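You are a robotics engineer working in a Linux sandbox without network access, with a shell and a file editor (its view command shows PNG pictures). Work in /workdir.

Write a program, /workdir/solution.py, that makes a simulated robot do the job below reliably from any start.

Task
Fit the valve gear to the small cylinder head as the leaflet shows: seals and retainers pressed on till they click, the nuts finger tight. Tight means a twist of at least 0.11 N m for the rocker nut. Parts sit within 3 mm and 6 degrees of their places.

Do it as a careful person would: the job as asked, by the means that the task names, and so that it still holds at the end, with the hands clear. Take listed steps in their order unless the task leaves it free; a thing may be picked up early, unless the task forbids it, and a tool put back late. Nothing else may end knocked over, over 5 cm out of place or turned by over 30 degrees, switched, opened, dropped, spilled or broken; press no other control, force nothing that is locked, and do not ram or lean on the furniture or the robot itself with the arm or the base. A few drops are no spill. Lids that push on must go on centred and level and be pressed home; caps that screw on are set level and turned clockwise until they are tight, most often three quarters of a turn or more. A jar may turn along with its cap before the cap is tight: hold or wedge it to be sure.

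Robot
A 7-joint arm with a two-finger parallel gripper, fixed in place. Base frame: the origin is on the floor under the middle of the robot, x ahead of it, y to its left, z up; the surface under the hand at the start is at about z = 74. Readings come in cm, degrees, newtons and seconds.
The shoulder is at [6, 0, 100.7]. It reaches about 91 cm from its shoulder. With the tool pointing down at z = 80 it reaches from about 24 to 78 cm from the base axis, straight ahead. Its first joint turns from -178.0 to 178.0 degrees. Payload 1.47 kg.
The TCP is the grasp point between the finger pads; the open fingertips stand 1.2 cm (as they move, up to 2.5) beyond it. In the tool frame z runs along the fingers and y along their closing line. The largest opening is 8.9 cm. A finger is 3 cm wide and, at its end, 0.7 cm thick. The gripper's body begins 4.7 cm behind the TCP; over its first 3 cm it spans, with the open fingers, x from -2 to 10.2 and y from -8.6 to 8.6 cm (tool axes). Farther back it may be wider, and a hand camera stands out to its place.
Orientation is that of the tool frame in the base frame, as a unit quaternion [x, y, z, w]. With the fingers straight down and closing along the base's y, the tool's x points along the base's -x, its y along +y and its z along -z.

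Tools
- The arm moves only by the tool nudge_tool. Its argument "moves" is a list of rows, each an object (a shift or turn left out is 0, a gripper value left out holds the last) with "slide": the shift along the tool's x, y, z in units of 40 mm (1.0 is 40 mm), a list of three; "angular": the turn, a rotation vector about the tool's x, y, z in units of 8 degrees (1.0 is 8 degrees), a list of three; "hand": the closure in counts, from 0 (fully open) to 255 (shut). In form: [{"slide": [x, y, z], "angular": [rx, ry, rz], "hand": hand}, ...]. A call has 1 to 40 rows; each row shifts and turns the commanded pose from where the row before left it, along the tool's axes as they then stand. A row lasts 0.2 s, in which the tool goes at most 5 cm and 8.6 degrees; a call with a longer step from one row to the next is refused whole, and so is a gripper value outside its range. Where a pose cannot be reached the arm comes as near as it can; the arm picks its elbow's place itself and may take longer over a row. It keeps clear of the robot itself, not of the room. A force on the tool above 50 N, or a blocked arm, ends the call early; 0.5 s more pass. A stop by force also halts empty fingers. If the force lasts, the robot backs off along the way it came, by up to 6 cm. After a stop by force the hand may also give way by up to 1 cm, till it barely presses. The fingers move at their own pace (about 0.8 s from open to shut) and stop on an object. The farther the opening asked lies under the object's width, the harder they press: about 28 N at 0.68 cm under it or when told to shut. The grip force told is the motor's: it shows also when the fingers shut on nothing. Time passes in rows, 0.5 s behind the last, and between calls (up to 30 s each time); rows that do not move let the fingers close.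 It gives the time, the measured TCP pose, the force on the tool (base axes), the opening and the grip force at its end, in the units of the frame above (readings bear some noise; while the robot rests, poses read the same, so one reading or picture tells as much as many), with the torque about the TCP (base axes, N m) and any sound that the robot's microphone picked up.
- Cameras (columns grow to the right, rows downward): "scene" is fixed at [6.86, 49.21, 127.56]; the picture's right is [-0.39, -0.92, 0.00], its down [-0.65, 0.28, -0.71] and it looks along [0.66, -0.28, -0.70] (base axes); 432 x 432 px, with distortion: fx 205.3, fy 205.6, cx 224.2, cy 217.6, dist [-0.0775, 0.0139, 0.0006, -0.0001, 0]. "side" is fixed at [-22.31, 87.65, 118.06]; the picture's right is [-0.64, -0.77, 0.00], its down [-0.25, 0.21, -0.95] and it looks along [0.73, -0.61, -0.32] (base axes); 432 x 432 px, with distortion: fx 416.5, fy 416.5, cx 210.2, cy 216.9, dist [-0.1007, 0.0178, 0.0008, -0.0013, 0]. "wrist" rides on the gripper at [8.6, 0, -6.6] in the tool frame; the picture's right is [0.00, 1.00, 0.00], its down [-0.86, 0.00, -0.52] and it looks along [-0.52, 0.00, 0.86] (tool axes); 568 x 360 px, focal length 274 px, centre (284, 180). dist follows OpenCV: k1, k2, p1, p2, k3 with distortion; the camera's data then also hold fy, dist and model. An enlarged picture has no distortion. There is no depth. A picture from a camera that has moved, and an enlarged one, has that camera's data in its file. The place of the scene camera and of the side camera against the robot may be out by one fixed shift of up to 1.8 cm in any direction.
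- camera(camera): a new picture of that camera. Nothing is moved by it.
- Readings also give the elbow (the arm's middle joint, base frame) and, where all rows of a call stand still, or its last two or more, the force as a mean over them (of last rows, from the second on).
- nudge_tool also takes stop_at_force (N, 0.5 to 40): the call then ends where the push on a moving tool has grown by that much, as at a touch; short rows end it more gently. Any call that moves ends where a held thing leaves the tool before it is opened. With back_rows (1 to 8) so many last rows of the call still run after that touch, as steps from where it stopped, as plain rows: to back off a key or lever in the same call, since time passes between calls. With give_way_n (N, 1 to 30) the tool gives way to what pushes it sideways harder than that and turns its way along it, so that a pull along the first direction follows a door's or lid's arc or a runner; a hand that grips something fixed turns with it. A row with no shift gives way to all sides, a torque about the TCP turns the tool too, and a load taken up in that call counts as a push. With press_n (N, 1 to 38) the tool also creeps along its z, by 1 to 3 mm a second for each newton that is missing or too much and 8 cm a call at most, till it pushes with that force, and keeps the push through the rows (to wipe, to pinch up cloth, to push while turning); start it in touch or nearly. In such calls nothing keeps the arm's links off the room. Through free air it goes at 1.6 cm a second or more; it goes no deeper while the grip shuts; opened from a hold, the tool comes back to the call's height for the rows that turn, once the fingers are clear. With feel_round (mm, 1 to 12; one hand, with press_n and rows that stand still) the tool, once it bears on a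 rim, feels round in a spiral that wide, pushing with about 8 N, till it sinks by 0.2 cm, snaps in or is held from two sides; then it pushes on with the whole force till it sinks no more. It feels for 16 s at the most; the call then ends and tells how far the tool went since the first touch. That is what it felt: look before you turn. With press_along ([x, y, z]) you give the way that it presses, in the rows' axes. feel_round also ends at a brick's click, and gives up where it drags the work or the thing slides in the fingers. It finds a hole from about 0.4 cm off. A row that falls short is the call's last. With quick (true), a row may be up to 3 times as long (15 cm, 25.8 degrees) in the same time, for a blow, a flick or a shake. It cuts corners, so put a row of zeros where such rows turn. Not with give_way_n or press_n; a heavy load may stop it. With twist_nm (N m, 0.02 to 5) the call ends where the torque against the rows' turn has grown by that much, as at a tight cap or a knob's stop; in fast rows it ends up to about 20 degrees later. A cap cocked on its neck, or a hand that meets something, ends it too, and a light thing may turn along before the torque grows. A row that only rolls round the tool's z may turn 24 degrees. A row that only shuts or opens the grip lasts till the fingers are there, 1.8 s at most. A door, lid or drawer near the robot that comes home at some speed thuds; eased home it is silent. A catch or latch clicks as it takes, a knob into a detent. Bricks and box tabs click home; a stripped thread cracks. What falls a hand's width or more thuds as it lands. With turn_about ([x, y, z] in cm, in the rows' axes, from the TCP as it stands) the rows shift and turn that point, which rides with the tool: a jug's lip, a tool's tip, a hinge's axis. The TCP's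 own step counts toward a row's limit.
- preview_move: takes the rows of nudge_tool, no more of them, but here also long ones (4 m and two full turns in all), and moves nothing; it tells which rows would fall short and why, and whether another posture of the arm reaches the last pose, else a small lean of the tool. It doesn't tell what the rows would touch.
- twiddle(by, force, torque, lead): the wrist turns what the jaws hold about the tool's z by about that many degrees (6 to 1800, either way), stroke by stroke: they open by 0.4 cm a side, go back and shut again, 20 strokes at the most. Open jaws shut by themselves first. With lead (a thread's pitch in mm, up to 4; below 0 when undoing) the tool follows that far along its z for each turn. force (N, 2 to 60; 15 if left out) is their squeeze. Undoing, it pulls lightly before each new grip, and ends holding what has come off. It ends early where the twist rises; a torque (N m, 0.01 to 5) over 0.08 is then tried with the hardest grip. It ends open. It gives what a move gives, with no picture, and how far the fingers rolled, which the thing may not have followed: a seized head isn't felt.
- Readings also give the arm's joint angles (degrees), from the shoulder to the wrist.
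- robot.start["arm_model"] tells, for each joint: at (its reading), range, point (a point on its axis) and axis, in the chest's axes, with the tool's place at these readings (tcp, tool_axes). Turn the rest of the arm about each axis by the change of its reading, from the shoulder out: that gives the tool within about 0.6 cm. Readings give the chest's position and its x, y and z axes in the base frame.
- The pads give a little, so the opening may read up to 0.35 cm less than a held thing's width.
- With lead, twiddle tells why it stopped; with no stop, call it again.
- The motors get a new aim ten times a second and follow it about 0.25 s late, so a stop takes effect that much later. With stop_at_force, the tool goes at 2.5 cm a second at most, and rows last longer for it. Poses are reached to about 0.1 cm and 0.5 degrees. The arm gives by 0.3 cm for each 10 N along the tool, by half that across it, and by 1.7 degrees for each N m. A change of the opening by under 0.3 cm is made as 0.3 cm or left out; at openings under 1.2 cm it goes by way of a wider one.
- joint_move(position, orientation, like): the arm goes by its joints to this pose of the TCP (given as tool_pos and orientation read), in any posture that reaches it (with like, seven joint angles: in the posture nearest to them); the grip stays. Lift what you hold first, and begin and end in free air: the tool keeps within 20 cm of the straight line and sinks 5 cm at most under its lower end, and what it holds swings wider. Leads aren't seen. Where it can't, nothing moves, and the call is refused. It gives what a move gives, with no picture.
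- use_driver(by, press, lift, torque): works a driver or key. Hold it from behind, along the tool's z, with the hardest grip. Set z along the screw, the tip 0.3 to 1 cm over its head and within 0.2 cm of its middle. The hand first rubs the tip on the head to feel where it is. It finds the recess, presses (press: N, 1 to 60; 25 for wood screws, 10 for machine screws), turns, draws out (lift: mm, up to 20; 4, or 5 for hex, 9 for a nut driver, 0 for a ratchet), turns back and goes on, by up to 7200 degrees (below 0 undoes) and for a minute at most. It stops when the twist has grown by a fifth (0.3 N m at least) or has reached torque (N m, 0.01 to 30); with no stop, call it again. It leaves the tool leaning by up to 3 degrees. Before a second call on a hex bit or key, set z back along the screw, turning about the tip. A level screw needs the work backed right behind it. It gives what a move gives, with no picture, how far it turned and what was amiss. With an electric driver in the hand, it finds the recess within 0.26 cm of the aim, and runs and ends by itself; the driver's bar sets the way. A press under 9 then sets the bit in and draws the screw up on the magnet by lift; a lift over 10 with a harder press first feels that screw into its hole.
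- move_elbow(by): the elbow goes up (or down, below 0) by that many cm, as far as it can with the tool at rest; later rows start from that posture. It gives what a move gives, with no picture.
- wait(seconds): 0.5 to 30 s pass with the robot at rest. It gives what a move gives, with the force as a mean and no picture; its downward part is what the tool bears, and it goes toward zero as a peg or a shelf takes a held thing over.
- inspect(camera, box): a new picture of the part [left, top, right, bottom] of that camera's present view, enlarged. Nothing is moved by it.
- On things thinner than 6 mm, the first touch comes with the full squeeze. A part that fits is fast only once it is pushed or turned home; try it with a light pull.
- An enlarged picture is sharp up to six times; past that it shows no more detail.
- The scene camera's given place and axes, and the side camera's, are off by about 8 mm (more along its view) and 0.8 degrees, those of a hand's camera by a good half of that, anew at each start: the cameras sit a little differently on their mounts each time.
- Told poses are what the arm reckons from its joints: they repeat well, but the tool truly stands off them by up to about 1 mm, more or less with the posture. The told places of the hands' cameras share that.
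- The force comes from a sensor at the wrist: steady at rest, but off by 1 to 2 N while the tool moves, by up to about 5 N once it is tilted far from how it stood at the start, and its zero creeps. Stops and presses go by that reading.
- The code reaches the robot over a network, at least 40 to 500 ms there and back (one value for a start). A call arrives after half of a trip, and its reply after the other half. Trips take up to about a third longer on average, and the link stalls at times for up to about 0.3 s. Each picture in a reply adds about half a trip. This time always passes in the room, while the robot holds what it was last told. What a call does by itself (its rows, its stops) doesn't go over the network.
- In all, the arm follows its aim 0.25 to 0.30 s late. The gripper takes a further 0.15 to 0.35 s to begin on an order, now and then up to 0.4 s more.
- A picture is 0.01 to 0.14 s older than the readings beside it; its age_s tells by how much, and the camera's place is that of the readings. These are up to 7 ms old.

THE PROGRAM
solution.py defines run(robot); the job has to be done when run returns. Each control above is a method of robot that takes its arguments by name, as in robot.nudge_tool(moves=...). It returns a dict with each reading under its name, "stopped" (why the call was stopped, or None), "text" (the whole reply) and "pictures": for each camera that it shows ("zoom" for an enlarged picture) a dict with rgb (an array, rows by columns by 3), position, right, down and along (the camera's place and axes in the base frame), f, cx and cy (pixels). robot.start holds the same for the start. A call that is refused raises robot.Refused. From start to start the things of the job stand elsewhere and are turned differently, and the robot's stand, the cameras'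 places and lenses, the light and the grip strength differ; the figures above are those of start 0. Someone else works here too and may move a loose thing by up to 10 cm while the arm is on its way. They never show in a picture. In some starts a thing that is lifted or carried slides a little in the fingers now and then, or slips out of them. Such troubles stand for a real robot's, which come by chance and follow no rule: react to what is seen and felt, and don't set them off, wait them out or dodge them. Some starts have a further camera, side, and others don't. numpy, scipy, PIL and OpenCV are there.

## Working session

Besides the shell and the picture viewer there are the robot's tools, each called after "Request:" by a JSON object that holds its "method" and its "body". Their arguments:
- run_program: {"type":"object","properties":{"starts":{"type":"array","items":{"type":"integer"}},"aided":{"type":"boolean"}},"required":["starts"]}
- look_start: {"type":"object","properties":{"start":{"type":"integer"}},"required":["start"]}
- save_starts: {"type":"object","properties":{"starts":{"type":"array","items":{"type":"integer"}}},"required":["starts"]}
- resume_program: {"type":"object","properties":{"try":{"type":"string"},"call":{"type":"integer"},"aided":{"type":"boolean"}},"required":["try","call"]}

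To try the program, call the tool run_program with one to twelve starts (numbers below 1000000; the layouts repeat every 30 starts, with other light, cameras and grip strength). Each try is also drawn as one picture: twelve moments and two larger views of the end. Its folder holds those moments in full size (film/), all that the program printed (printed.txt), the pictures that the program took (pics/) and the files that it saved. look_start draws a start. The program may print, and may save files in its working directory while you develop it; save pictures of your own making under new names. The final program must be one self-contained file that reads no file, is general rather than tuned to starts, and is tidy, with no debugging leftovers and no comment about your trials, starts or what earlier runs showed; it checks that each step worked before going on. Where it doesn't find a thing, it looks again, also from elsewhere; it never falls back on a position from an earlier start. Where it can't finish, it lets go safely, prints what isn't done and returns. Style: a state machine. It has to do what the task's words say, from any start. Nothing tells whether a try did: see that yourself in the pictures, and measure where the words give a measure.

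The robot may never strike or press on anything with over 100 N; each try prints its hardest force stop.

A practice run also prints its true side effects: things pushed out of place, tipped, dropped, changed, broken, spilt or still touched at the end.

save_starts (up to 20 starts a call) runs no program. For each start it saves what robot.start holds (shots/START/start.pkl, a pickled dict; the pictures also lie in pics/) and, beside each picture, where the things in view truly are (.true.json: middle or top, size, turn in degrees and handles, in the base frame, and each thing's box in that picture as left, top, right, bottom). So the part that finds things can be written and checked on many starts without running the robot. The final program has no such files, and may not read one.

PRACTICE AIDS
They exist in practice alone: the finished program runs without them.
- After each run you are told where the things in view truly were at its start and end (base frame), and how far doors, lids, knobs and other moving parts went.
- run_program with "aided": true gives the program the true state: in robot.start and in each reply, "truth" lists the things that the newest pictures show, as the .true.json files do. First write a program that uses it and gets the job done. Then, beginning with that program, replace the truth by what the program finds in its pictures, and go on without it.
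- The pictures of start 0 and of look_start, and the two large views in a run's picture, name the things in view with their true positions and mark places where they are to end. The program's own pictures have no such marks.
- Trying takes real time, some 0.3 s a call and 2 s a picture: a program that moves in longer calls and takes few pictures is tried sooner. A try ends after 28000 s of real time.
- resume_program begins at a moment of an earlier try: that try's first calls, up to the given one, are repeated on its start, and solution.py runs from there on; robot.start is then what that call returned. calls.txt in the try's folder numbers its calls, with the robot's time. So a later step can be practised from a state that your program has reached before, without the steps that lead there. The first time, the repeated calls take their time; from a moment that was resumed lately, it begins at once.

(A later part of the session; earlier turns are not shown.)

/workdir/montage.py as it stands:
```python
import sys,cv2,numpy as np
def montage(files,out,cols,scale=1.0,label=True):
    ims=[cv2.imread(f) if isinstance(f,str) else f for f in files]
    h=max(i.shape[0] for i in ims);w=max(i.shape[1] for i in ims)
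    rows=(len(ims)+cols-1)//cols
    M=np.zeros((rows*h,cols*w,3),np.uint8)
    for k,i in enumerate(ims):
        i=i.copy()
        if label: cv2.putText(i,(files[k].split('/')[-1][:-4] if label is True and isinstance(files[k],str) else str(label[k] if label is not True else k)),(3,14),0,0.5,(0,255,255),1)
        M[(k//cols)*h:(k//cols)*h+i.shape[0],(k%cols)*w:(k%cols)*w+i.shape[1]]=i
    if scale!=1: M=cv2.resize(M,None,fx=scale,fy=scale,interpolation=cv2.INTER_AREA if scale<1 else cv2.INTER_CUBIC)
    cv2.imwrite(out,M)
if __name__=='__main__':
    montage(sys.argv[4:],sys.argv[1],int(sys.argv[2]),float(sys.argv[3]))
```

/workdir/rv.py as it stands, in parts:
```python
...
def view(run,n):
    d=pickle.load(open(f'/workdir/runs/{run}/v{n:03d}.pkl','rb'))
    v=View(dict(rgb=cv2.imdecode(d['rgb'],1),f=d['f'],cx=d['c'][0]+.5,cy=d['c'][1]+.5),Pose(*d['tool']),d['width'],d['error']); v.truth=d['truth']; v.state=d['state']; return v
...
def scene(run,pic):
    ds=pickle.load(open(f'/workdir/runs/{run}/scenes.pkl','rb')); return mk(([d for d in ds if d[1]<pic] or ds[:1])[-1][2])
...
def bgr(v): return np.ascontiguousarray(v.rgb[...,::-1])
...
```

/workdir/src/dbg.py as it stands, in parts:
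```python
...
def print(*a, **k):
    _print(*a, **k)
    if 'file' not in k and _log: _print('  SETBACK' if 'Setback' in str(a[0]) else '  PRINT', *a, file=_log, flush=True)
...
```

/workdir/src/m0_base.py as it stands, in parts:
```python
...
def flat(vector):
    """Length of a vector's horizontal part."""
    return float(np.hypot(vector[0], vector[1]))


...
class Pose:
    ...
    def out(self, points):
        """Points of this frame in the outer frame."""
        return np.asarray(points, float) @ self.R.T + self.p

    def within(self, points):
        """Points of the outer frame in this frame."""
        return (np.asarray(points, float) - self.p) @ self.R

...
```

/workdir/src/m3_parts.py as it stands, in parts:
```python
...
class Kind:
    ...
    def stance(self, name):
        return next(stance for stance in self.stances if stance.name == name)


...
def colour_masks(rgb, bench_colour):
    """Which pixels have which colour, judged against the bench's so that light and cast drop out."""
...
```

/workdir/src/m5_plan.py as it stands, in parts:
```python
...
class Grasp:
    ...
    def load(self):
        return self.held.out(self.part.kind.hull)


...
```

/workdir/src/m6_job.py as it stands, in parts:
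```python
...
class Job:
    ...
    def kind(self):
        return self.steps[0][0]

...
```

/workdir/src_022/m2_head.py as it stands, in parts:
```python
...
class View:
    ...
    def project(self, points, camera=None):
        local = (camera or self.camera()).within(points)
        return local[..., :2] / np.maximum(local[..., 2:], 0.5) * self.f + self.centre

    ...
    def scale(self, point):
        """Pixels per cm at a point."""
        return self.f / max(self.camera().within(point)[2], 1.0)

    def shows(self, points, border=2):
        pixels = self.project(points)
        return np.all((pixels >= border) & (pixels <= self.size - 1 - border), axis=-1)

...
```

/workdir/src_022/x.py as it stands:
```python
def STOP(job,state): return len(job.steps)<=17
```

```bash
cd /workdir && cat src/m2_head.py src/dbg.py src/x.py build.sh
```

```text
# ---------------------------------------------------------------------------------------------
# Pictures, the cylinder head and the hand camera's true mounting
# ---------------------------------------------------------------------------------------------

PICTURE = np.array([568, 360])
FOCAL = 274.4

# The head's frame lies in the middle of its deck, x from the valves towards the studs.
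DECK_Z = BENCH_Z + 6.55
STATIONS = (-8.7, -2.9, 2.9, 8.7)
PORTS = ("EX", "IN", "IN", "EX")
STEM_X, STEM_TIP = -2.6, 5.8
STUD_X, STUD_TIP = 1.2, 7.8
HOLES = np.array([(-4.6, y, 0) for y in (-11.3, 0, 11.3)]
                 + [(4.6, y, 0) for y in (-11.3, -5.8, 0, 5.8, 11.3)]
                 + [(3.8, y, 0) for y in STATIONS])
HOLE_RADII = np.array([0.385] * 8 + [0.485] * 4)


def disc(diameter):
    size = max(1, int(diameter) // 2 * 2 + 1)
    return cv2.getStructuringElement(cv2.MORPH_ELLIPSE, (size, size))


class View:
    """A picture of the hand camera. `error` is the shared, estimated fault of its mounting."""

    def __init__(self, picture, tool, width, error):
        self.rgb = np.asarray(picture["rgb"])
        self.grey = self.rgb.astype(np.float32).mean(axis=2)
        self.logs = np.log(cv2.GaussianBlur(self.rgb.astype(np.float32), (0, 0), 0.8) + 10)
        self.size = np.array(self.grey.shape[::-1])
        self.f = float(picture["f"])
        self.centre = np.array([picture["cx"], picture["cy"]], float) - 0.5
        self.tool, self.width, self.error = tool, width, error

    def camera(self, error=None):
        error = self.error if error is None else error
        return self.tool @ CAMERA_MOUNT @ Pose(error[:3], turn(error[3:]))

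    def project(self, points, camera=None):
        local = (camera or self.camera()).within(points)
        return local[..., :2] / np.maximum(local[..., 2:], 0.5) * self.f + self.centre

    def on_level(self, pixels, z):
        """Where the rays through these pixels meet the height z."""
        camera, pixels = self.camera(), np.asarray(pixels, float)
        rays = np.concatenate([(pixels - self.centre) / self.f, np.ones_like(pixels[..., :1])], -1) @ camera.R.T
        return camera.p + rays * (z - camera.p[2]) / np.minimum(rays[..., 2:], -1e-3)

    def scale(self, point):
        """Pixels per cm at a point."""
        return self.f / max(self.camera().within(point)[2], 1.0)

    def shows(self, points, border=2):
        pixels = self.project(points)
        return np.all((pixels >= border) & (pixels <= self.size - 1 - border), axis=-1)

    def sample(self, image, points):
        """Values of an image (of this view's size) at points in space."""
        pixels = self.project(points).astype(np.float32)
        grid = pixels.reshape(-1, pixels.shape[-2], 2)
        values = cv2.remap(np.asarray(image, np.float32), grid[..., 0], grid[..., 1], cv2.INTER_LINEAR)
        return values.reshape(pixels.shape[:-1] + image.shape[2:])


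class Camera:
    """Takes pictures with the hand camera."""

    def __init__(self, robot, arm):
        self.robot, self.arm = robot, arm
        self.error = np.zeros(6)
        self.slants = []

    def view(self, point=None, half=0.0):
        """The whole picture, or an enlargement that reaches `half` cm above and below a point."""
        self.arm.settle()
        tool = self.arm.pose
        if point is None:
            picture = self.robot.camera(camera="wrist")["pictures"]["wrist"]
        else:
            local = (tool @ CAMERA_MOUNT).within(point)
            reach = np.clip(FOCAL * half / local[2] / PICTURE[1], 0.085, 0.5) * PICTURE
            middle = np.clip(local[:2] / local[2] * FOCAL + PICTURE / 2, reach, PICTURE - reach)
            frame = np.r_[middle - reach, middle + reach].tolist()
            picture = self.robot.inspect(camera="wrist", box=frame)["pictures"]["zoom"]
        # The camera's axes are told more finely than the tool's, but with a constant slant against them.
        axes = Rotation.from_matrix(np.column_stack([picture[axis] for axis in ("right", "down", "along")]))
        told = axes.as_matrix() @ CAMERA_MOUNT.R.T
        self.slants.append(told @ turn_between(tool.R, told))
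        return View(picture, Pose(tool.p, turn(-np.mean(self.slants, axis=0)) @ told), self.arm.width, self.error)


def level_grid(frame, x_range, y_range, step):
    """Points of a frame's x-y plane; the first index runs along x."""
    x, y = np.meshgrid(np.arange(*x_range, step), np.arange(*y_range, step), indexing="ij")
    return frame.out(np.stack([x, y, np.zeros_like(x)], -1))


def find_circle(view, frame, radius, reach, image=None):
    """The middle of a dark, round spot in a frame's x-y plane within `reach` of its origin, or None."""
    image = view.grey if image is None else image
    step, pixel = 0.05, 1 / view.scale(frame.p)
    half = radius + reach + 0.25
    patch = view.sample(image, level_grid(frame, (-half, half + 0.01), (-half, half + 0.01), step))
    spread = np.hypot(*np.mgrid[-1:1:2j * round(radius / step + 5) + 1j, -1:1:2j * round(radius / step + 5) + 1j])
    spread *= round(radius / step + 5) * step
    inner, outer = (spread < radius) & (spread > 0.4 * radius), (spread > radius) & (spread < radius + 0.2)
    contrast = cv2.matchTemplate(np.log(patch + 15), (outer / outer.sum() - inner / inner.sum()).astype(np.float32),
                                 cv2.TM_CCORR)
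    middle = (np.array(np.unravel_index(contrast.argmax(), contrast.shape)) + len(spread) // 2) * step - half
    angles = np.linspace(0, 2 * np.pi, 32, endpoint=False)
    spokes = np.column_stack([np.cos(angles), np.sin(angles)])
    span = max(0.12, 1.3 * pixel)
    radii = np.linspace(max(radius - span, 0.03), radius + span, 25)
    for _ in range(2):
        points = frame.out(np.pad(middle + spokes[:, None] * radii[:, None], ((0, 0), (0, 0), (0, 1))))
        if not view.shows(points).all():
            return None
        profiles = view.sample(image, points)
        rise = np.diff(profiles, axis=1)
        rise = np.maximum(rise - 0.5 * rise.max(axis=1, keepdims=True), 0) + 1e-9
        edges = rise @ (radii[1:] + radii[:-1]) / 2 / rise.sum(axis=1)
        good = profiles[:, 0] < 0.8 * profiles[:, -1]
        terms = np.column_stack([spokes, np.ones(len(spokes))])
        for _ in range(2):
            if good.mean() < 0.75:
                return None
            circle = np.linalg.lstsq(terms[good], edges[good], rcond=None)[0]
            good &= np.abs(terms @ circle - edges) < 0.025 + 0.3 * pixel
        middle = middle + circle[:2]
    if good.mean() < 0.75 or abs(circle[2] - radius) > 0.05 + 0.4 * pixel:
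        return None
    return frame.out([*middle, 0])


def guess_head(view, near, reach, swing):
    """The likeliest pose of the hole pattern within `reach` and `swing` of a pose, or None."""
    step, edge = 0.2, 64
    half = reach + edge * step
    grid = level_grid(Pose.level(*near.p[:2], DECK_Z, 0), (-half, half), (-half, half), step)
    deck = view.sample(view.grey, grid)
    around = cv2.morphologyEx(deck, cv2.MORPH_CLOSE, disc(1.5 / step))
    spots = np.clip(1 - deck / np.maximum(around, 20), 0, 0.5) * (around > 20)
    spots = cv2.dilate(cv2.GaussianBlur(spots, (0, 0), 1.0), disc(3)) - 1.5 * cv2.GaussianBlur(spots, (0, 0), 5.0)
    best, size = (1.2, None), len(spots) - 2 * edge
    for yaw in near.yaw + np.arange(-swing, swing + 0.1, 1.5):
        shifts = np.rint(HOLES @ turn([0, 0, yaw]).T / step).astype(int) + edge
        score = sum(spots[i:i + size, j:j + size] for i, j, _ in shifts)
        i, j = np.unravel_index(score.argmax(), score.shape)
        if score[i, j] > best[0]:
            best = score[i, j], Pose.level(*grid[i + edge, j + edge], yaw)
    return best[1]


def find_holes(view, head):
    """The numbers and pixels of the deck's holes that a view shows near their expected places."""
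    spots = {number: find_circle(view, head.shifted(head.R @ hole), radius, 0.4)
             for number, (hole, radius) in enumerate(zip(HOLES, HOLE_RADII)) if view.shows(head.out(hole))}
    numbers = [number for number, spot in spots.items() if spot is not None]
    return numbers, np.array([view.project(spots[number]) for number in numbers])


def fit_head(views, head, calibrate=False):
    """The head's pose from its holes, or None; `calibrate` also refines the camera's mounting."""
    error = views[0].error
    seen = []
    for view in views:
        holes = find_holes(view, head)
        if len(holes[0]) < 6:
            holes = max(holes, find_holes(view, guess_head(view, head, 3.0, 3.0) or head), key=lambda h: len(h[0]))
        if len(holes[0]) >= 3:
            seen.append((view, *holes))
    if len(seen) < (3 if calibrate else 1):
        return None

    def misfit(x):
        pose, mounting = Pose.level(*x[:4]), x[4:10] if calibrate else error
        rows = [(x[2:3] - DECK_Z) / 0.04]
        if calibrate:
            rows += [mounting[:3] / 0.5, mounting[3:] / 0.4, x[10:] / 0.03]
        for k, (view, numbers, pixels) in enumerate(seen):
            camera = view.camera(mounting).shifted(x[10 + 3 * k:13 + 3 * k] if calibrate else 0)
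            rows.append((view.project(pose.out(HOLES[numbers]), camera) - pixels).ravel() / 0.2)
        return np.concatenate(rows)

    start = np.r_[head.p, head.yaw, error, np.zeros(3 * len(seen))] if calibrate else np.r_[head.p, head.yaw]
    fit = least_squares(misfit, least_squares(misfit, start).x, loss="soft_l1", f_scale=2.0)
    head = Pose.level(*fit.x[:4])
    if calibrate:
        error[:] = fit.x[4:10]
    off = np.concatenate([np.linalg.norm(view.on_level(pixels, head.p[2]) - head.out(HOLES[numbers]), axis=1)
                          for view, numbers, pixels in seen])
    return head if np.percentile(off, 75) < 0.2 else None



# ======== DEV ONLY ========
import pickle as _pk, time as _tm, traceback as _tb
np.set_printoptions(suppress=True, linewidth=200, precision=2)
_log = None
def L(*a):
    print(*a, file=_log, flush=True)
def _name(st): return getattr(st, '__name__', str(st))
_J = {}
def _hf(p):
    j = _J['j']
    return np.round(j.head.within(p), 2) if j.head is not None else np.round(p, 2)
def _desc(p): return f"{p.kind.name}/{p.stance.name} at{np.round(_J['j'].scene.bench.within(p.frame.p),2)} yaw{p.frame.yaw:.0f} mf{p.misfit:.2f} tr{p.tries}"
class _Spy:
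    def __init__(s, robot): s.r = robot; s.start = robot.start; s.Refused = robot.Refused; s.n = 0; s.pics = 0; s.truth = []
    def __getattr__(s, name):
        def call(**k):
            try: r = getattr(s.r, name)(**k)
            except s.r.Refused as e:
                L('    REFUSED', name, str(e)[:300]); raise
            s.n += 1
            if 'truth' in r and r.get('pictures'): s.truth = r['truth']
            if name in ('camera', 'inspect'): s.pics += 1; return r
            opts = {a: b for a, b in k.items() if a not in ('moves', 'position', 'orientation', 'like')}
            if name == 'nudge_tool' and 'hand' in k['moves'][0]: opts['hand'] = round(8.88 * (1 - k['moves'][0]['hand'] / 255), 2)
            ex = {a: r[a] for a in ('heard', 'fingers rolled', 'the tool went since the first touch') if r.get(a) is not None}
            if r.get('stopped'): ex['stop'] = r['stopped'][:110]
            if name == 'joint_move': ex['dq'] = int(np.abs(np.array(r['joint angles']) - k['like']).max())
            if name != 'wait' or ex: L(f"    c{s.n} t{r['time']} {name[:5]}{opts or ''} p{_hf(np.array(r['tool_pos']))} w{r['width']} F{r['ft_force']} {ex or ''}")
            return r
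        return call
_view0 = Camera.view
def _view(self, point=None, half=0.0):
    v = _view0(self, point, half); n = self.robot.pics
    L(f"    pic{n} half{half:.1f}")
    _pk.dump(dict(rgb=cv2.imencode('.png', v.rgb)[1], f=v.f, c=v.centre, tool=(v.tool.p, v.tool.R), width=v.width, error=v.error.copy(), truth=self.robot.truth, state=_J.get('state')), open(f'v{n:03d}.pkl', 'wb'))
    return v
Camera.view = _view
_top0 = find_top
def find_top(view, pose, kind, reach):
    p, st = _top0(view, pose, kind, reach); L(f"    find_top {kind.name} shift(tool){view.tool.R.T @ (p.p - pose.p)} strength {st:.2f}"); return p, st
_fh0 = fit_head
def fit_head(views, head, calibrate=False):
    h = _fh0(views, head, calibrate)
    L('    fit_head', None if h is None else (h.p.round(2), round(h.yaw, 2), 'shift', head.within(h.p).round(2), [len(find_holes(v, h)[0]) for v in views]), views[0].error if calibrate else ''); return h
_up0 = Scene.update
def _up(self, view):
    f = _up0(self, view)
    if _J.get('state') != 'survey': L('    sees', '; '.join(_desc(p) for p, _ in f))
    return f
Scene.update = _up
_me0 = Scene.measure
def _me(self, view, part):
    r = _me0(self, view, part); L('    measure', r and (_desc(r), round(wrap(r.frame.yaw - self.head.yaw), 1))); return r
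Scene.measure = _me
def _dump(job):
    sc = job.scene
    d = lambda p: (p.kind.name, p.kind.stances.index(p.stance), p.frame.p, p.frame.yaw, p.misfit, p.scale, p.tries)
    return dict(head=(job.head.p, job.head.yaw), colour=sc.bench_colour, front=sc.front, sides=sc.sides, trays={k: d(v) for k, v in sc.trays.items()}, leaflet=sc.leaflet and d(sc.leaflet), parts=[d(p) for p in sc.parts], stacks=[[k.name for k in st] for st in sc.stacks], error=job.camera.error.copy(), slants=job.camera.slants, left=len(job.steps), joints=job.arm.joints)
_print = print
def print(*a, **k):
    _print(*a, **k)
    if 'file' not in k and _log: _print('  SETBACK' if 'Setback' in str(a[0]) else '  PRINT', *a, file=_log, flush=True)
TIME_CAP, CALL_CAP = 3300, 1700
def run(robot):
    global _log
    _log = open('log.txt', 'w'); spy = _Spy(robot); job = _J['j'] = Job(spy)
    state = job.find_head; dumps = []
    if 'PREPARE' in globals(): state = PREPARE(job) or state
    t_first = robot.start['time']
    while state:
        if job.arm.reply['time'] - t_first > TIME_CAP or spy.n > CALL_CAP: print('DEV CAP reached'); break
        _J['state'] = was = _name(state); t0 = _tm.process_time()
        L(f"== {was} c{spy.n} step{20 - len(job.steps)} visits{job.visits.total()}")
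        if job.scene and was in ('examine', 'bring', 'recover', 'set_down'):
            dumps.append((spy.n, spy.pics, _dump(job))); _pk.dump(dumps, open('scenes.pkl', 'wb'))
            if was == 'examine': L('    part', _desc(job.part))
        try:
            state = job.advance(state)
            if was == 'survey' and job.scene:
                sc = job.scene
                L('    scene', sc.front, sc.sides, [_desc(t) for t in sc.trays.values()], sc.leaflet and _desc(sc.leaflet), [sum(p.kind is k for p in sc.parts) for k in KINDS])
            if _name(state) == 'pick':
                g = job.plan.grasp; rel = job.plan.release
                L(f"    plan tilt{g.tilt} yaw{wrap(g.yaw - bearing(g.pose.p - job.shoulder)):.0f} r{flat(g.pose.p - job.shoulder):.0f} w{g.width} {g.part.stance.name} held{g.held.p}", rel and f"-> {_hf(rel.p)} tilt{np.degrees(np.arcsin(rel.R[2, 0])):.0f}")
        except Exception:
            L(_tb.format_exc()); raise
        if _tm.process_time() - t0 > 6: L(f'    cpu {_tm.process_time() - t0:.1f}')
        if 'STOP' in globals() and STOP(job, state): break
    L('END', len(job.steps)); _print('END left', len(job.steps), 'calls', spy.n, 'pics', spy.pics, 't', job.arm.reply['time'])
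def STOP(job, state): return job.visits[job.examine] >= 1
#!/bin/bash
# build.sh [final | dev [extra.py]]
cd /workdir
python3 - "$@" <<'P'
import sys,glob,ast
s='\n\n\n'.join(open(f).read().strip('\n') for f in sorted(glob.glob('src/m[0-6]_*.py')))+'\n'
if sys.argv[1]!='final': s+=open('src/dbg.py').read()+''.join(open(f).read() for f in sys.argv[2:])
ast.parse(s); open('solution.py','w').write(s); print(s.count('\n'),'lines')
P
```

```bash
cd /workdir && cat rv.py t_plan.py sm.py lg.sh sv.py; ls; ls runs | tail -40; ls shots | head -50
```

```text
# rebuild views / scenes from a run
import sys,glob,pickle,time,re
import numpy as np,cv2
from montage import montage
np.set_printoptions(suppress=True,linewidth=200,precision=2)
exec('\n\n'.join(open(f).read() for f in sorted(glob.glob('/workdir/src/m[0-6]_*.py'))))
def view(run,n):
    d=pickle.load(open(f'/workdir/runs/{run}/v{n:03d}.pkl','rb'))
    v=View(dict(rgb=cv2.imdecode(d['rgb'],1),f=d['f'],cx=d['c'][0]+.5,cy=d['c'][1]+.5),Pose(*d['tool']),d['width'],d['error']); v.truth=d['truth']; v.state=d['state']; return v
ALL={k.name:k for k in KINDS+(TRAY,LEAFLET)}
def part(t): k=ALL[t[0]]; return Part(k,k.stances[t[1]],Pose.level(*t[2],t[3]),*t[4:7])
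def mk(d):
    S=Scene.__new__(Scene); S.head=Pose.level(*d['head'][0],d['head'][1]); S.bench=Pose.level(*S.head.p[:2],BENCH_Z,S.head.yaw)
    S.bench_colour=d['colour']; S.front=d['front']; S.sides=d['sides']; S.trays={k:part(t) for k,t in d['trays'].items()}; S.leaflet=d['leaflet'] and part(d['leaflet'])
    S.load=None; S.parts=[part(t) for t in d['parts']]; S.stacks=[[ALL[n] for n in st] for st in d['stacks']]; return S
def scene(run,pic):
    ds=pickle.load(open(f'/workdir/runs/{run}/scenes.pkl','rb')); return mk(([d for d in ds if d[1]<pic] or ds[:1])[-1][2])
def pics(run,state):
    out=[];st=None
    for l in open(f'/workdir/runs/{run}/log.txt'):
        if m:=re.match(r'== (\w+) c\d+ step(\d+)',l): st,step=m[1],int(m[2])
        elif (m:=re.match(r'\s+pic(\d+) half(\S+)',l)) and st==state: out.append((int(m[1]),step,float(m[2])))
    return out
def bgr(v): return np.ascontiguousarray(v.rgb[...,::-1])
def poly(im,v,pts,c=(255,255,255),hull=True):
    p=np.clip(v.project(pts),-3000,3000).astype(np.float32)
    cv2.polylines(im,[((cv2.convexHull(p) if hull else p)*8).astype(np.int32)],True,c,1,cv2.LINE_AA,3)
def kin(run): return Kinematics(pickle.load(open(f'/workdir/shots/{int(run.split("start")[1])%30}/start.pkl','rb')))
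from t_scene import *
for s in ([int(a) for a in sys.argv[1:]] or STARTS):
    D,Vs,H,S=build(s)
    for k in ('s0a','s0b','s1a','s1b','s2a','s2b'): S.update(Vs[k])
    for k in Vs:
        if k[0]=='p' and k[1:].isdigit(): S.update(Vs[k])
    K=Kinematics(pickle.load(open(f'shots/{s}/start.pkl','rb')))
    out=[]; t0=time.time()
    for p in S.parts:
        t1=time.time(); P=Planner(K,S,p); pl=P.plan(p,0); g=pl and pl.grasp
        az=bearing(p.frame.p-K.shoulder)
        d='NONE' if not pl else 'fit' if not pl.release else 'mv'
        if pl and (pl.release or abs(wrap(g.yaw-az))>60): d+=f"({g.tilt},{wrap(g.yaw-az):.0f}"+(f"->{np.degrees(np.arcsin(pl.release.R[2,0])):.0f})" if pl.release else ')')
        if d!='fit': out.append(f"{p.kind.name[:3]}/{p.stance.name}{'*' if S.on_rim(p) else ''} r{flat(p.frame.p-K.shoulder):.0f} {d}"+(f" {time.time()-t1:.1f}s" if time.time()-t1>1 else ''))
    print(s,len(S.parts),round(time.time()-t0,1),'; '.join(out))
# condensed log: one line per pick. sm.py run [from_step [to_step]]
import re,sys
run=sys.argv[1]; lo=int(sys.argv[2]) if len(sys.argv)>2 else 0; hi=int(sys.argv[3]) if len(sys.argv)>3 else 99
print('#####',run); line=''; st=''; step=0
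for l in open(f'/workdir/runs/{run}/log.txt'):
    m=re.match(r'== (\w+) c(\d+) step(\d+)',l)
    if m:
        st=m[1]
        if st in('examine','survey','check_rockers','recover','find_head'):
            if line and lo<=step<=hi: print(line)
            step=int(m[3]); line=f'c{m[2]} s{m[3]} {st[:4]}'
        elif st in('put_back','set_down','tighten','look_round','take_off'): line+=' '+st
        continue
    if m:=re.match(r'\s+part (\w+)[ \w]*/(\w+) at\[\s*(\S+)\s+(\S+)',l): line+=f' {m[1]}/{m[2]}({float(m[3]):.0f},{float(m[4]):.0f})'
    elif m:=re.match(r'\s+pic(\d+)',l):
        if st!='survey': line+=f' p{m[1]}'
    elif m:=re.match(r'\s+plan tilt(\S+) yaw(\S+) r(\d+) w\S+ (\w+).*?(tilt(\S+))?$',l): line+=f' {m[4]}:t{m[1]}y{m[2]}r{m[3]}'+(f'>{m[6]}' if m[6] else '')
    elif m:=re.match(r'\s+find_top .*\[\s*(\S+)\s+(\S+).*strength (\S+)',l): line+=f' top({m[1]},{m[2]},{m[3]})'
    elif m:=re.match(r'\s+measure .*, (\S+)\)',l): line+=f' yaw{m[1]}'
    elif 'SETBACK' in l or 'REFUSED' in l or 'limit' in l or 'Error' in l or l.startswith('END') or 'cpu' in l: line+=' !'+l.strip().replace('SETBACK Setback: ','')[:40]
    elif m:=re.match(r"\s+c\d+ t\S+ (\w+)(\{.*?\})? p\[\s*(\S+)\s+(\S+)\s+(\S+?)\s*\] w(\S+)",l):
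        o=m[2] or ''
        if "'hand': 0.0" in o: line+=f' w{m[6]}'
        elif 'feel_round' in o: line+=f' FEEL{m[5]}'
        elif 'stop_at_force' in o and (st in('thread','feel_seat') or 'stop\':' in l): line+=f" {'z' if st!='feel_seat' else 'T'}{m[5]}"
        elif m[1]=='twidd': line+=f" tw{m[5]}"+('!' if 'torque asked' in l else '')
        if 'snap' in l: line+=' snap'
        if 'thud' in l: line+=' THUD'
        if 'left the tool' in l: line+=' LEFT'
if lo<=step<=hi: print(line)
#!/bin/bash
# lg.sh run from_call to_call  : log excerpt
awk -v a=$2 -v b=$3 '{ if (match($0,/ c[0-9]+ /)) {c=substr($0,RSTART+2,RLENGTH-3)+0} if (c>=a && c<=b) print }' /workdir/runs/$1/log.txt | sed -e 's/stopped in row/row/; s/the force on the tool changed by as much.*/FORCE/; s/stop_at_force/saf/; s/the tool went since the first touch/went/' -e "s/{'dq': [0-9]}//; s/  */ /g" | cut -c1-${4:-210}
# sv.py run:pic[,pic..] ...  -> v/a.png
import sys,pickle,cv2,numpy as np
from montage import montage
def pic(run,n):
    d=pickle.load(open(f'/workdir/runs/{run}/v{n:03d}.pkl','rb')); d['rgb']=cv2.imdecode(d['rgb'],1); return d
if __name__=='__main__':
    ims=[]; cols=3; sc=1
    for a in sys.argv[1:]:
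        if a.startswith('-'): cols,sc=a[1:].split(','); cols=int(cols); sc=float(sc); continue
        run,ns=a.split(':')
        for n in ns.split(','):
            im=np.ascontiguousarray(pic(run,int(n))['rgb'][...,::-1]); cv2.putText(im,f'{run[9:]}:{n}',(4,16),0,.55,(0,255,255),1); ims.append(im)
    montage(ims,'v/a.png',cols,sc,False)
ba.py
ba2.py
build.sh
cal0.pkl
cals.pkl
devlib.py
dv.py
exp.py
gba.py
gba2.py
gba3.py
gobs.pkl
grid.py
lg.sh
montage.py
ov.py
ov2.py
pics
runs
rv.py
shots
sm.py
solution.py
src
src_022
start0
stats.py
stats2.py
sv.py
t_chroma.py
t_close.py
t_close2.py
t_closefit.py
t_dbg.py
t_dims.py
t_head.py
t_leaf.py
t_leaf2.py
t_list.py
t_masks.py
t_mv.py
t_off.py
t_off2.py
t_ortho.py
t_plan.py
t_scene.py
tb.py
v
019_start16
019_start19
019_start21
019_start23
019_start25
019_start27
019_start29
019_start3
019_start4
019_start7
020_start16
020_start23
021_start0
022_start0
022_start13
022_start2
022_start8
023_start32
023_start33
023_start37
023_start38
023_start39
023_start40
023_start43
023_start46
023_start53
023_start57
023_start58
023_start59
024_start1
024_start11
024_start12
024_start17
024_start18
024_start20
024_start22
024_start24
024_start26
024_start5
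024_start6
0
1
10
11
12
13
14
15
16
17
18
19
2
20
21
22
23
24
25
26
27
28
29
3
4
5
6
7
8
9
```

```bash
cd /workdir; cat t_scene.py; python3 - <<'P'
import json
d=json.load(open('/workdir/shots/17/pics/000_scene.true.json')) if False else None
import glob
print(glob.glob('/workdir/shots/17/**',recursive=True))
P
```

```text
from t_head import *
def build(s):
    D,Vs,H=calibrated(s); S=Scene(H,Vs['s1']); S.find_furniture([Vs[k] for k in ('s0','s1','s2','over')]); return D,Vs,H,S
def draw(v,S,parts=None):
    im=np.ascontiguousarray(v.rgb[...,::-1]); h=S.hidden(v); im[h]=im[h]//2+np.array([40,0,40],np.uint8)
    for p in (S.parts+list(S.trays.values()) if parts is None else parts):
        c=cv2.convexHull(np.clip(v.project(p.hull),-3000,3000).astype(np.float32)); cv2.polylines(im,[(c*8).astype(np.int32)],True,(255,255,255),1,cv2.LINE_AA,3)
        cv2.putText(im,f"{p.kind.name[:3]} {p.stance.name} {p.misfit:.2f}",tuple(int(a) for a in v.project(p.middle)+[8,0]),0,.35,(0,255,255))
    return im
if __name__=='__main__':
  ims=[]
  for s in STARTS:
    t0=time.time(); D,Vs,H,S=build(s); t1=time.time()
    for k in ('s0a','s0b','s1a','s1b','s2a','s2b'): S.update(Vs[k])
    f=lambda p:(np.r_[S.bench.within(p.frame.p),wrap(p.frame.yaw-H.yaw)].round(1).tolist(),round(p.misfit,2)) if p else None
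    print(s,round(S.front,1),np.round(S.sides,1),[f(t) for t in S.trays.values()],f(S.leaflet),[sum(p.kind is k for p in S.parts) for k in KINDS],round(t1-t0,1),round(time.time()-t1,1),'worst',round(max(p.misfit for p in S.parts),2))
    if s in (0,23,8): ims+=[draw(Vs[k],S) for k in ('over','s0','s2')]
  montage(ims,'v/a.png',3,1,False)
['/workdir/shots/17/', '/workdir/shots/17/start.pkl', '/workdir/shots/17/pics', '/workdir/shots/17/pics/000_wrist.true.json', '/workdir/shots/17/pics/000_scene.png', '/workdir/shots/17/pics/000_side.true.json', '/workdir/shots/17/pics/000_wrist.json', '/workdir/shots/17/pics/000_scene.json', '/workdir/shots/17/pics/000_scene.true.json', '/workdir/shots/17/pics/000_wrist.png', '/workdir/shots/17/pics/000_side.json', '/workdir/shots/17/pics/000_side.png']
```

View /workdir/start0/pics/000_scene.png

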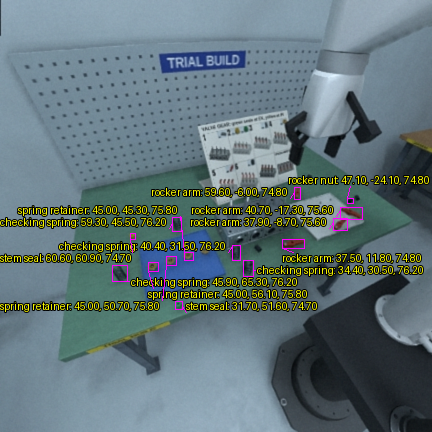

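```bash
cd /workdir && cat > t_surv.py <<'P'
from rv import *
import json
for run in sys.argv[1:]:
    S=scene(run,999)
    n=len(glob.glob(f'runs/{run}/v*.pkl'))
    tr={}
    for i in range(1,n+1):
        v=view(run,i)
        for t in (v.truth or []):
            tr[(t['name'],tuple(np.round(t.get('middle',t.get('top')),0)))]=t
    print(run,n)
    for (nm,pos),t in tr.items():
        p=np.array(t.get('middle',t.get('top')))
        d=[flat(q.middle-p) for q in S.parts]; q=S.parts[int(np.argmin(d))]
        if min(d)>0.6 or q.kind.name.split()[-1] not in nm: print('  ',nm,S.bench.within(p).round(1),t.get('size'),'nearest',q.kind.name,q.stance.name,round(min(d),1),round(q.misfit,2))
P
python3 t_surv.py 024_start5 024_start11 024_start17 024_start20 024_start1 024_start6 024_start12 024_start18 024_start22 024_start24 024_start26
```

```text
AttributeError: 'NoneType' object has no attribute 'rint'

The above exception was the direct cause of the following exception:

Traceback (most recent call last):
  File "/workdir/t_surv.py", line 10, in <module>
    tr[(t['name'],tuple(np.round(t.get('middle',t.get('top')),0)))]=t
                        ~~~~~~~~^^^^^^^^^^^^^^^^^^^^^^^^^^^^^^^^
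TypeError: loop of ufunc does not support argument 0 of type NoneType which has no callable rint method
```

```bash
cd /workdir && python3 -c "
from rv import *
v=view('024_start5',5); print(v.truth[:3])
"
```

```text
[{'name': 'checking spring', 'centre': [42.8, 9.2, 76.2], 'size': [2.6, 2.6, 4.4], 'yaw': 128.0, 'tilt': 0, 'foot_top_z': [74.0, 78.4]}, {'name': 'rocker arm', 'centre': [44.0, -44.1, 74.8], 'size': [2.2, 7.5, 1.6], 'yaw': -174.0, 'tilt': 0, 'foot_top_z': [74.0, 75.6]}, {'name': 'checking spring', 'centre': [69.6, 23.3, 76.2], 'size': [2.6, 2.6, 4.4], 'yaw': 137.0, 'tilt': 0, 'foot_top_z': [74.0, 78.4]}]
```

```bash
cd /workdir && sed -i "s/t.get('middle',t.get('top'))/t['centre']/g" t_surv.py && python3 t_surv.py 024_start5 024_start11 024_start17 024_start20 024_start1 024_start6 024_start12 024_start18 024_start22 024_start24 024_start26
```

```text
024_start5 16
   rocker arm [-10.9 -49.1   0.8] [2.2, 7.5, 1.6] nearest rocker arm up 0.7 0.02
   rocker arm [-14.3 -19.1   1.6] [2.2, 7.5, 1.6] nearest rocker arm up 0.8 0.04
   rocker arm [ 12.5 -33.6   0.8] [2.2, 7.5, 1.6] nearest rocker arm up 0.7 0.02
   checking spring [-10.1  30.7   3. ] [2.6, 2.6, 4.4] nearest retainer up 5.1 0.08
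   rocker arm [ -3.6 -31.6   1.6] [2.2, 7.5, 1.6] nearest rocker arm up 0.6 0.03
024_start11 18
   rocker arm [ 12.5 -19.    0.8] [2.2, 7.5, 1.6] nearest rocker arm up 0.7 0.04
   rocker arm [-12.1   4.8   0.8] [2.2, 7.5, 1.6] nearest rocker arm up 0.6 0.03
   checking spring [ 2.7 32.9  3. ] [2.6, 2.6, 4.4] nearest nut up 0.9 0.3
   rocker arm [ -3.6 -19.6   1.6] [2.2, 7.5, 1.6] nearest rocker arm up 0.6 0.04
   rocker arm [-20.  -27.3   0.8] [2.2, 7.5, 1.6] nearest rocker arm up 0.7 0.04
024_start17 18
   checking spring [-0.4 19.6  3. ] [2.6, 2.6, 4.4] nearest retainer up 4.7 0.03
   rocker arm [ 10.7 -26.7   0.8] [2.2, 7.5, 1.6] nearest rocker arm up 0.6 0.04
   rocker arm [  1.5 -24.1   1.7] [2.2, 7.5, 1.6] nearest rocker arm up 0.7 0.04
   rocker arm [ 14.8 -36.2   0.8] [2.2, 7.5, 1.6] nearest rocker arm up 0.6 0.03
024_start20 20
   checking spring [-11.3  30.    3. ] [2.6, 2.6, 4.4] nearest retainer up 6.4 0.05
   rocker arm [-14.3 -44.7   0.8] [2.2, 7.5, 1.6] nearest rocker arm up 0.9 0.05
024_start1 16
   rocker arm [ 16.5 -20.4   0.8] [2.2, 7.5, 1.6] nearest rocker arm up 0.7 0.05
   rocker arm [ 10.9 -28.9   0.8] [2.2, 7.5, 1.6] nearest rocker arm up 0.8 0.03
024_start6 16
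   rocker arm [ 12.4 -35.1   0.8] [2.2, 7.5, 1.6] nearest rocker arm up 0.6 0.04
   rocker arm [-13.  -46.    0.8] [2.2, 7.5, 1.6] nearest rocker arm up 0.6 0.05
   rocker arm [ -5.3 -27.7   1.6] [2.2, 7.5, 1.6] nearest rocker arm up 0.7 0.03
   rocker arm [ -8.8 -36.2   1.6] [2.2, 7.5, 1.6] nearest rocker arm up 0.6 0.03
024_start12 16
   rocker arm [  8.7 -28.3   0.8] [2.2, 7.5, 1.6] nearest rocker arm up 0.7 0.04
   rocker arm [  8.9 -17.9   0.8] [2.2, 7.5, 1.6] nearest rocker arm up 0.7 0.05
   rocker arm [-18.4 -36.5   0.8] [2.2, 7.5, 1.6] nearest rocker arm up 0.7 0.03
   rocker arm [-14.5 -11.6   0.8] [2.2, 7.5, 1.6] nearest rocker arm up 0.7 0.05
024_start18 16
   rocker arm [-17.2 -36.4   0.8] [2.2, 7.5, 1.6] nearest rocker arm up 0.7 0.04
   rocker arm [-16.7 -18.1   0.8] [2.2, 7.5, 1.6] nearest rocker arm up 0.7 0.05
   rocker arm [ -9.3 -44.5   0.8] [2.2, 7.5, 1.6] nearest rocker arm up 0.8 0.04
   rocker arm [ -1.9 -22.2   1.6] [2.2, 7.5, 1.6] nearest rocker arm up 0.6 0.11
024_start22 16
   rocker arm [-14.8  -2.3   0.8] [2.2, 7.5, 1.6] nearest rocker arm up 0.7 0.04
   rocker arm [-10.3 -46.3   0.8] [2.2, 7.5, 1.6] nearest rocker arm up 0.7 0.04
   rocker arm [  2.1 -46.3   0.8] [2.2, 7.5, 1.6] nearest rocker arm up 0.6 0.05
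024_start24 18
   rocker arm [ -8.7 -18.4   1.6] [2.2, 7.5, 1.6] nearest rocker arm up 0.7 0.06
   rocker arm [-12.   -9.1   0.8] [2.2, 7.5, 1.6] nearest rocker arm up 0.8 0.03
   rocker arm [ 13.4 -23.7   0.8] [2.2, 7.5, 1.6] nearest rocker arm up 0.6 0.22
024_start26 16
   rocker arm [-11.5  -7.6   0.8] [2.2, 7.5, 1.6] nearest rocker arm up 0.8 0.04
   rocker arm [-15.9 -22.    0.8] [2.2, 7.5, 1.6] nearest rocker arm up 0.6 0.04
   rocker arm [-16.9 -37.3   0.8] [2.2, 7.5, 1.6] nearest rocker arm up 0.7 0.05
   rocker arm [ -4.1 -19.2   1.6] [2.2, 7.5, 1.6] nearest rocker arm up 0.7 0.07
```

```bash
cd /workdir && cat > t_spr.py <<'P'
from rv import *
ims=[]
for run,loc in (('024_start5',(-10.1,30.7,3)),('024_start11',(2.7,32.9,3)),('024_start17',(-.4,19.6,3)),('024_start20',(-11.3,30,3))):
    S=scene(run,999); p=S.bench.out(loc)
    n=len(glob.glob(f'runs/{run}/v*.pkl'))
    best=max((view(run,i) for i in range(3,n+1)),key=lambda v:v.scale(p)*v.shows(p,30))
    v=best; c=v.project(p).astype(int); print(run,v.scale(p))
    m=colour_masks(v.rgb,S.bench_colour)
    sl=np.s_[max(c[1]-45,0):c[1]+45,max(c[0]-45,0):c[0]+45]
    im=bgr(v); ims.append(cv2.resize(im[sl],(360,360),interpolation=cv2.INTER_CUBIC))
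    mm=np.zeros_like(im); mm[m['blue']]=(255,0,0); mm[m['dark']]=(255,255,255); mm[m['bench']]=(0,128,0); ims.append(cv2.resize(mm[sl],(360,360),interpolation=0))
    logs = np.log(cv2.GaussianBlur(v.rgb.astype(np.float32), (0, 0), 0.9) + 6) - np.log(S.bench_colour + 6)
    red, blue, light = logs[..., 0] - logs[..., 1], logs[..., 2] - logs[..., 1], logs.mean(axis=2)
    for a in (red,blue,light): print(a[c[1],c[0]-24:c[0]+25:3].round(2))
montage(ims,'v/a.png',4,1,False)
P
python3 t_spr.py
```

```text
024_start5 12.758257789945963
[-0.04 -0.02 -0.01  0.02  0.16 -0.07 -0.02 -0.03  0.03  0.02  0.01 -0.04 -0.02  0.19  0.01 -0.01 -0.02]
[0.57 0.56 0.53 0.48 0.29 0.52 0.52 0.52 0.51 0.51 0.51 0.55 0.52 0.3  0.5  0.55 0.54]
[-0.13 -0.16 -0.21 -0.35 -0.38 -1.07 -0.98 -0.96 -0.91 -0.9  -0.86 -0.99 -1.03 -0.38 -0.46 -0.26 -0.21]
024_start11 12.438878712710327
[-0.04 -0.04 -0.04 -0.04  0.    0.09 -0.11  0.02  0.02  0.01  0.01 -0.   -0.02 -0.02  0.1  -0.02 -0.06]
[0.56 0.55 0.55 0.55 0.47 0.34 0.62 0.52 0.51 0.52 0.52 0.52 0.54 0.53 0.36 0.5  0.55]
[-0.21 -0.22 -0.25 -0.28 -0.51 -0.92 -1.58 -1.1  -0.9  -0.83 -0.81 -0.85 -0.91 -0.89 -0.84 -0.75 -0.47]
024_start17 12.954192756067954
[-0.07 -0.07 -0.06 -0.05 -0.02 -0.21 -0.07 -0.07  0.15  0.05  0.03  0.04  0.03  0.05  0.11  0.18  0.21]
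[0.58 0.57 0.57 0.56 0.54 0.63 0.53 0.52 0.32 0.44 0.5  0.5  0.49 0.5  0.42 0.33 0.27]
[-0.06 -0.09 -0.14 -0.24 -0.39 -1.19 -1.18 -1.09 -0.61 -0.62 -0.63 -0.7  -0.81 -1.01 -1.14 -1.03 -0.71]
024_start20 12.708833823835617
[-0.05 -0.06 -0.06  0.    0.14  0.15  0.04  0.05  0.01 -0.   -0.    0.21 -0.01  0.03  0.   -0.   -0.01]
[0.55 0.56 0.56 0.45 0.29 0.29 0.43 0.48 0.48 0.51 0.46 0.26 0.51 0.51 0.52 0.52 0.54]
[-0.19 -0.28 -0.34 -0.6  -0.61 -0.56 -0.81 -0.8  -0.74 -0.75 -0.72 -0.11 -0.85 -0.32 -0.26 -0.19 -0.14]
```

View /workdir/v/a.png

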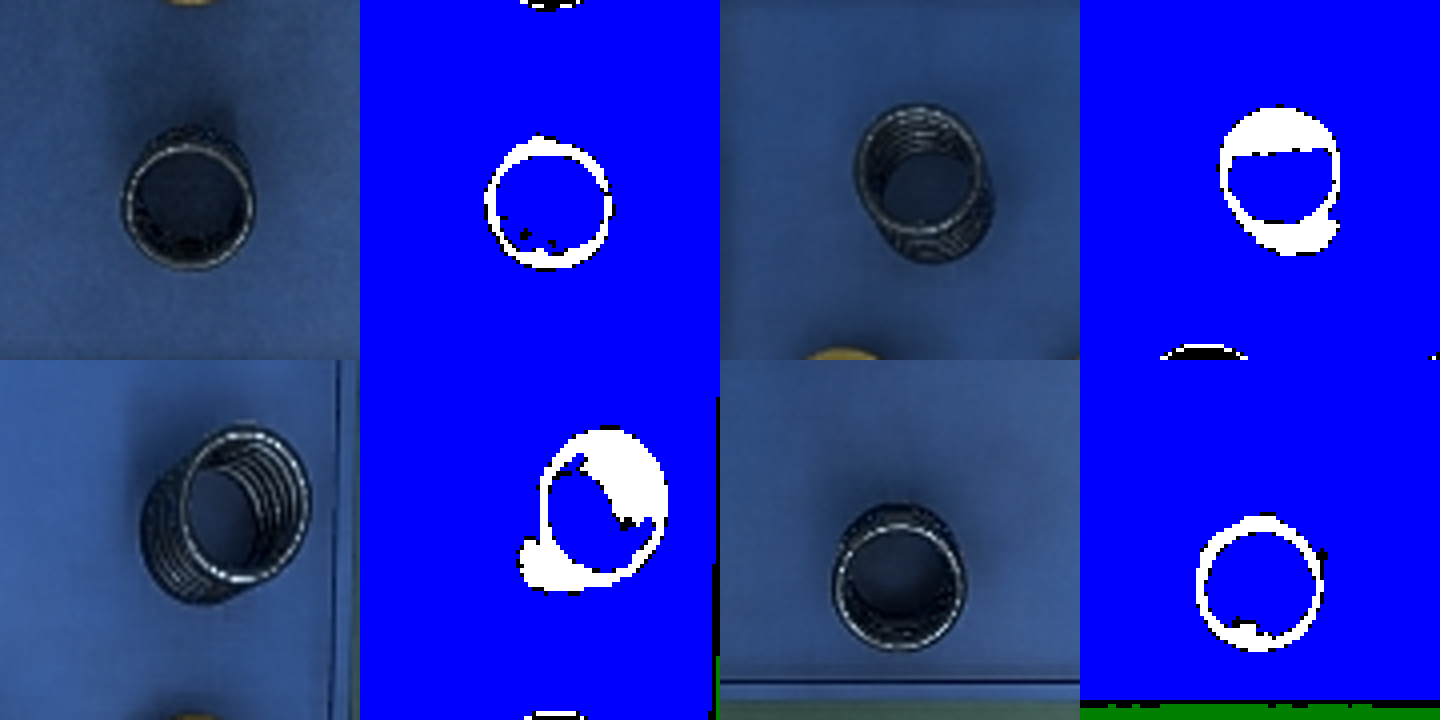

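```bash
cd /workdir && grep -l "rocker arm/side" runs/02[2-4]*/log.txt; for r in 023_start57 023_start43 022_start13; do awk '/pic[0-9]+ half/{p=$1} /sees.*rocker arm\/side/{print p}' runs/$r/log.txt | head -8 | tr '\n' ' '; echo; done; python3 sv.py -3,0.8 023_start57:120,121,135,136
```

```text
runs/022_start13/log.txt
runs/023_start43/log.txt
runs/023_start46/log.txt
runs/023_start57/log.txt
pic105 pic107 pic120 pic122 pic123 pic125 pic126 pic128 
pic43 pic88 pic128 pic132 pic135 pic139 pic141 pic142 
pic72 
```

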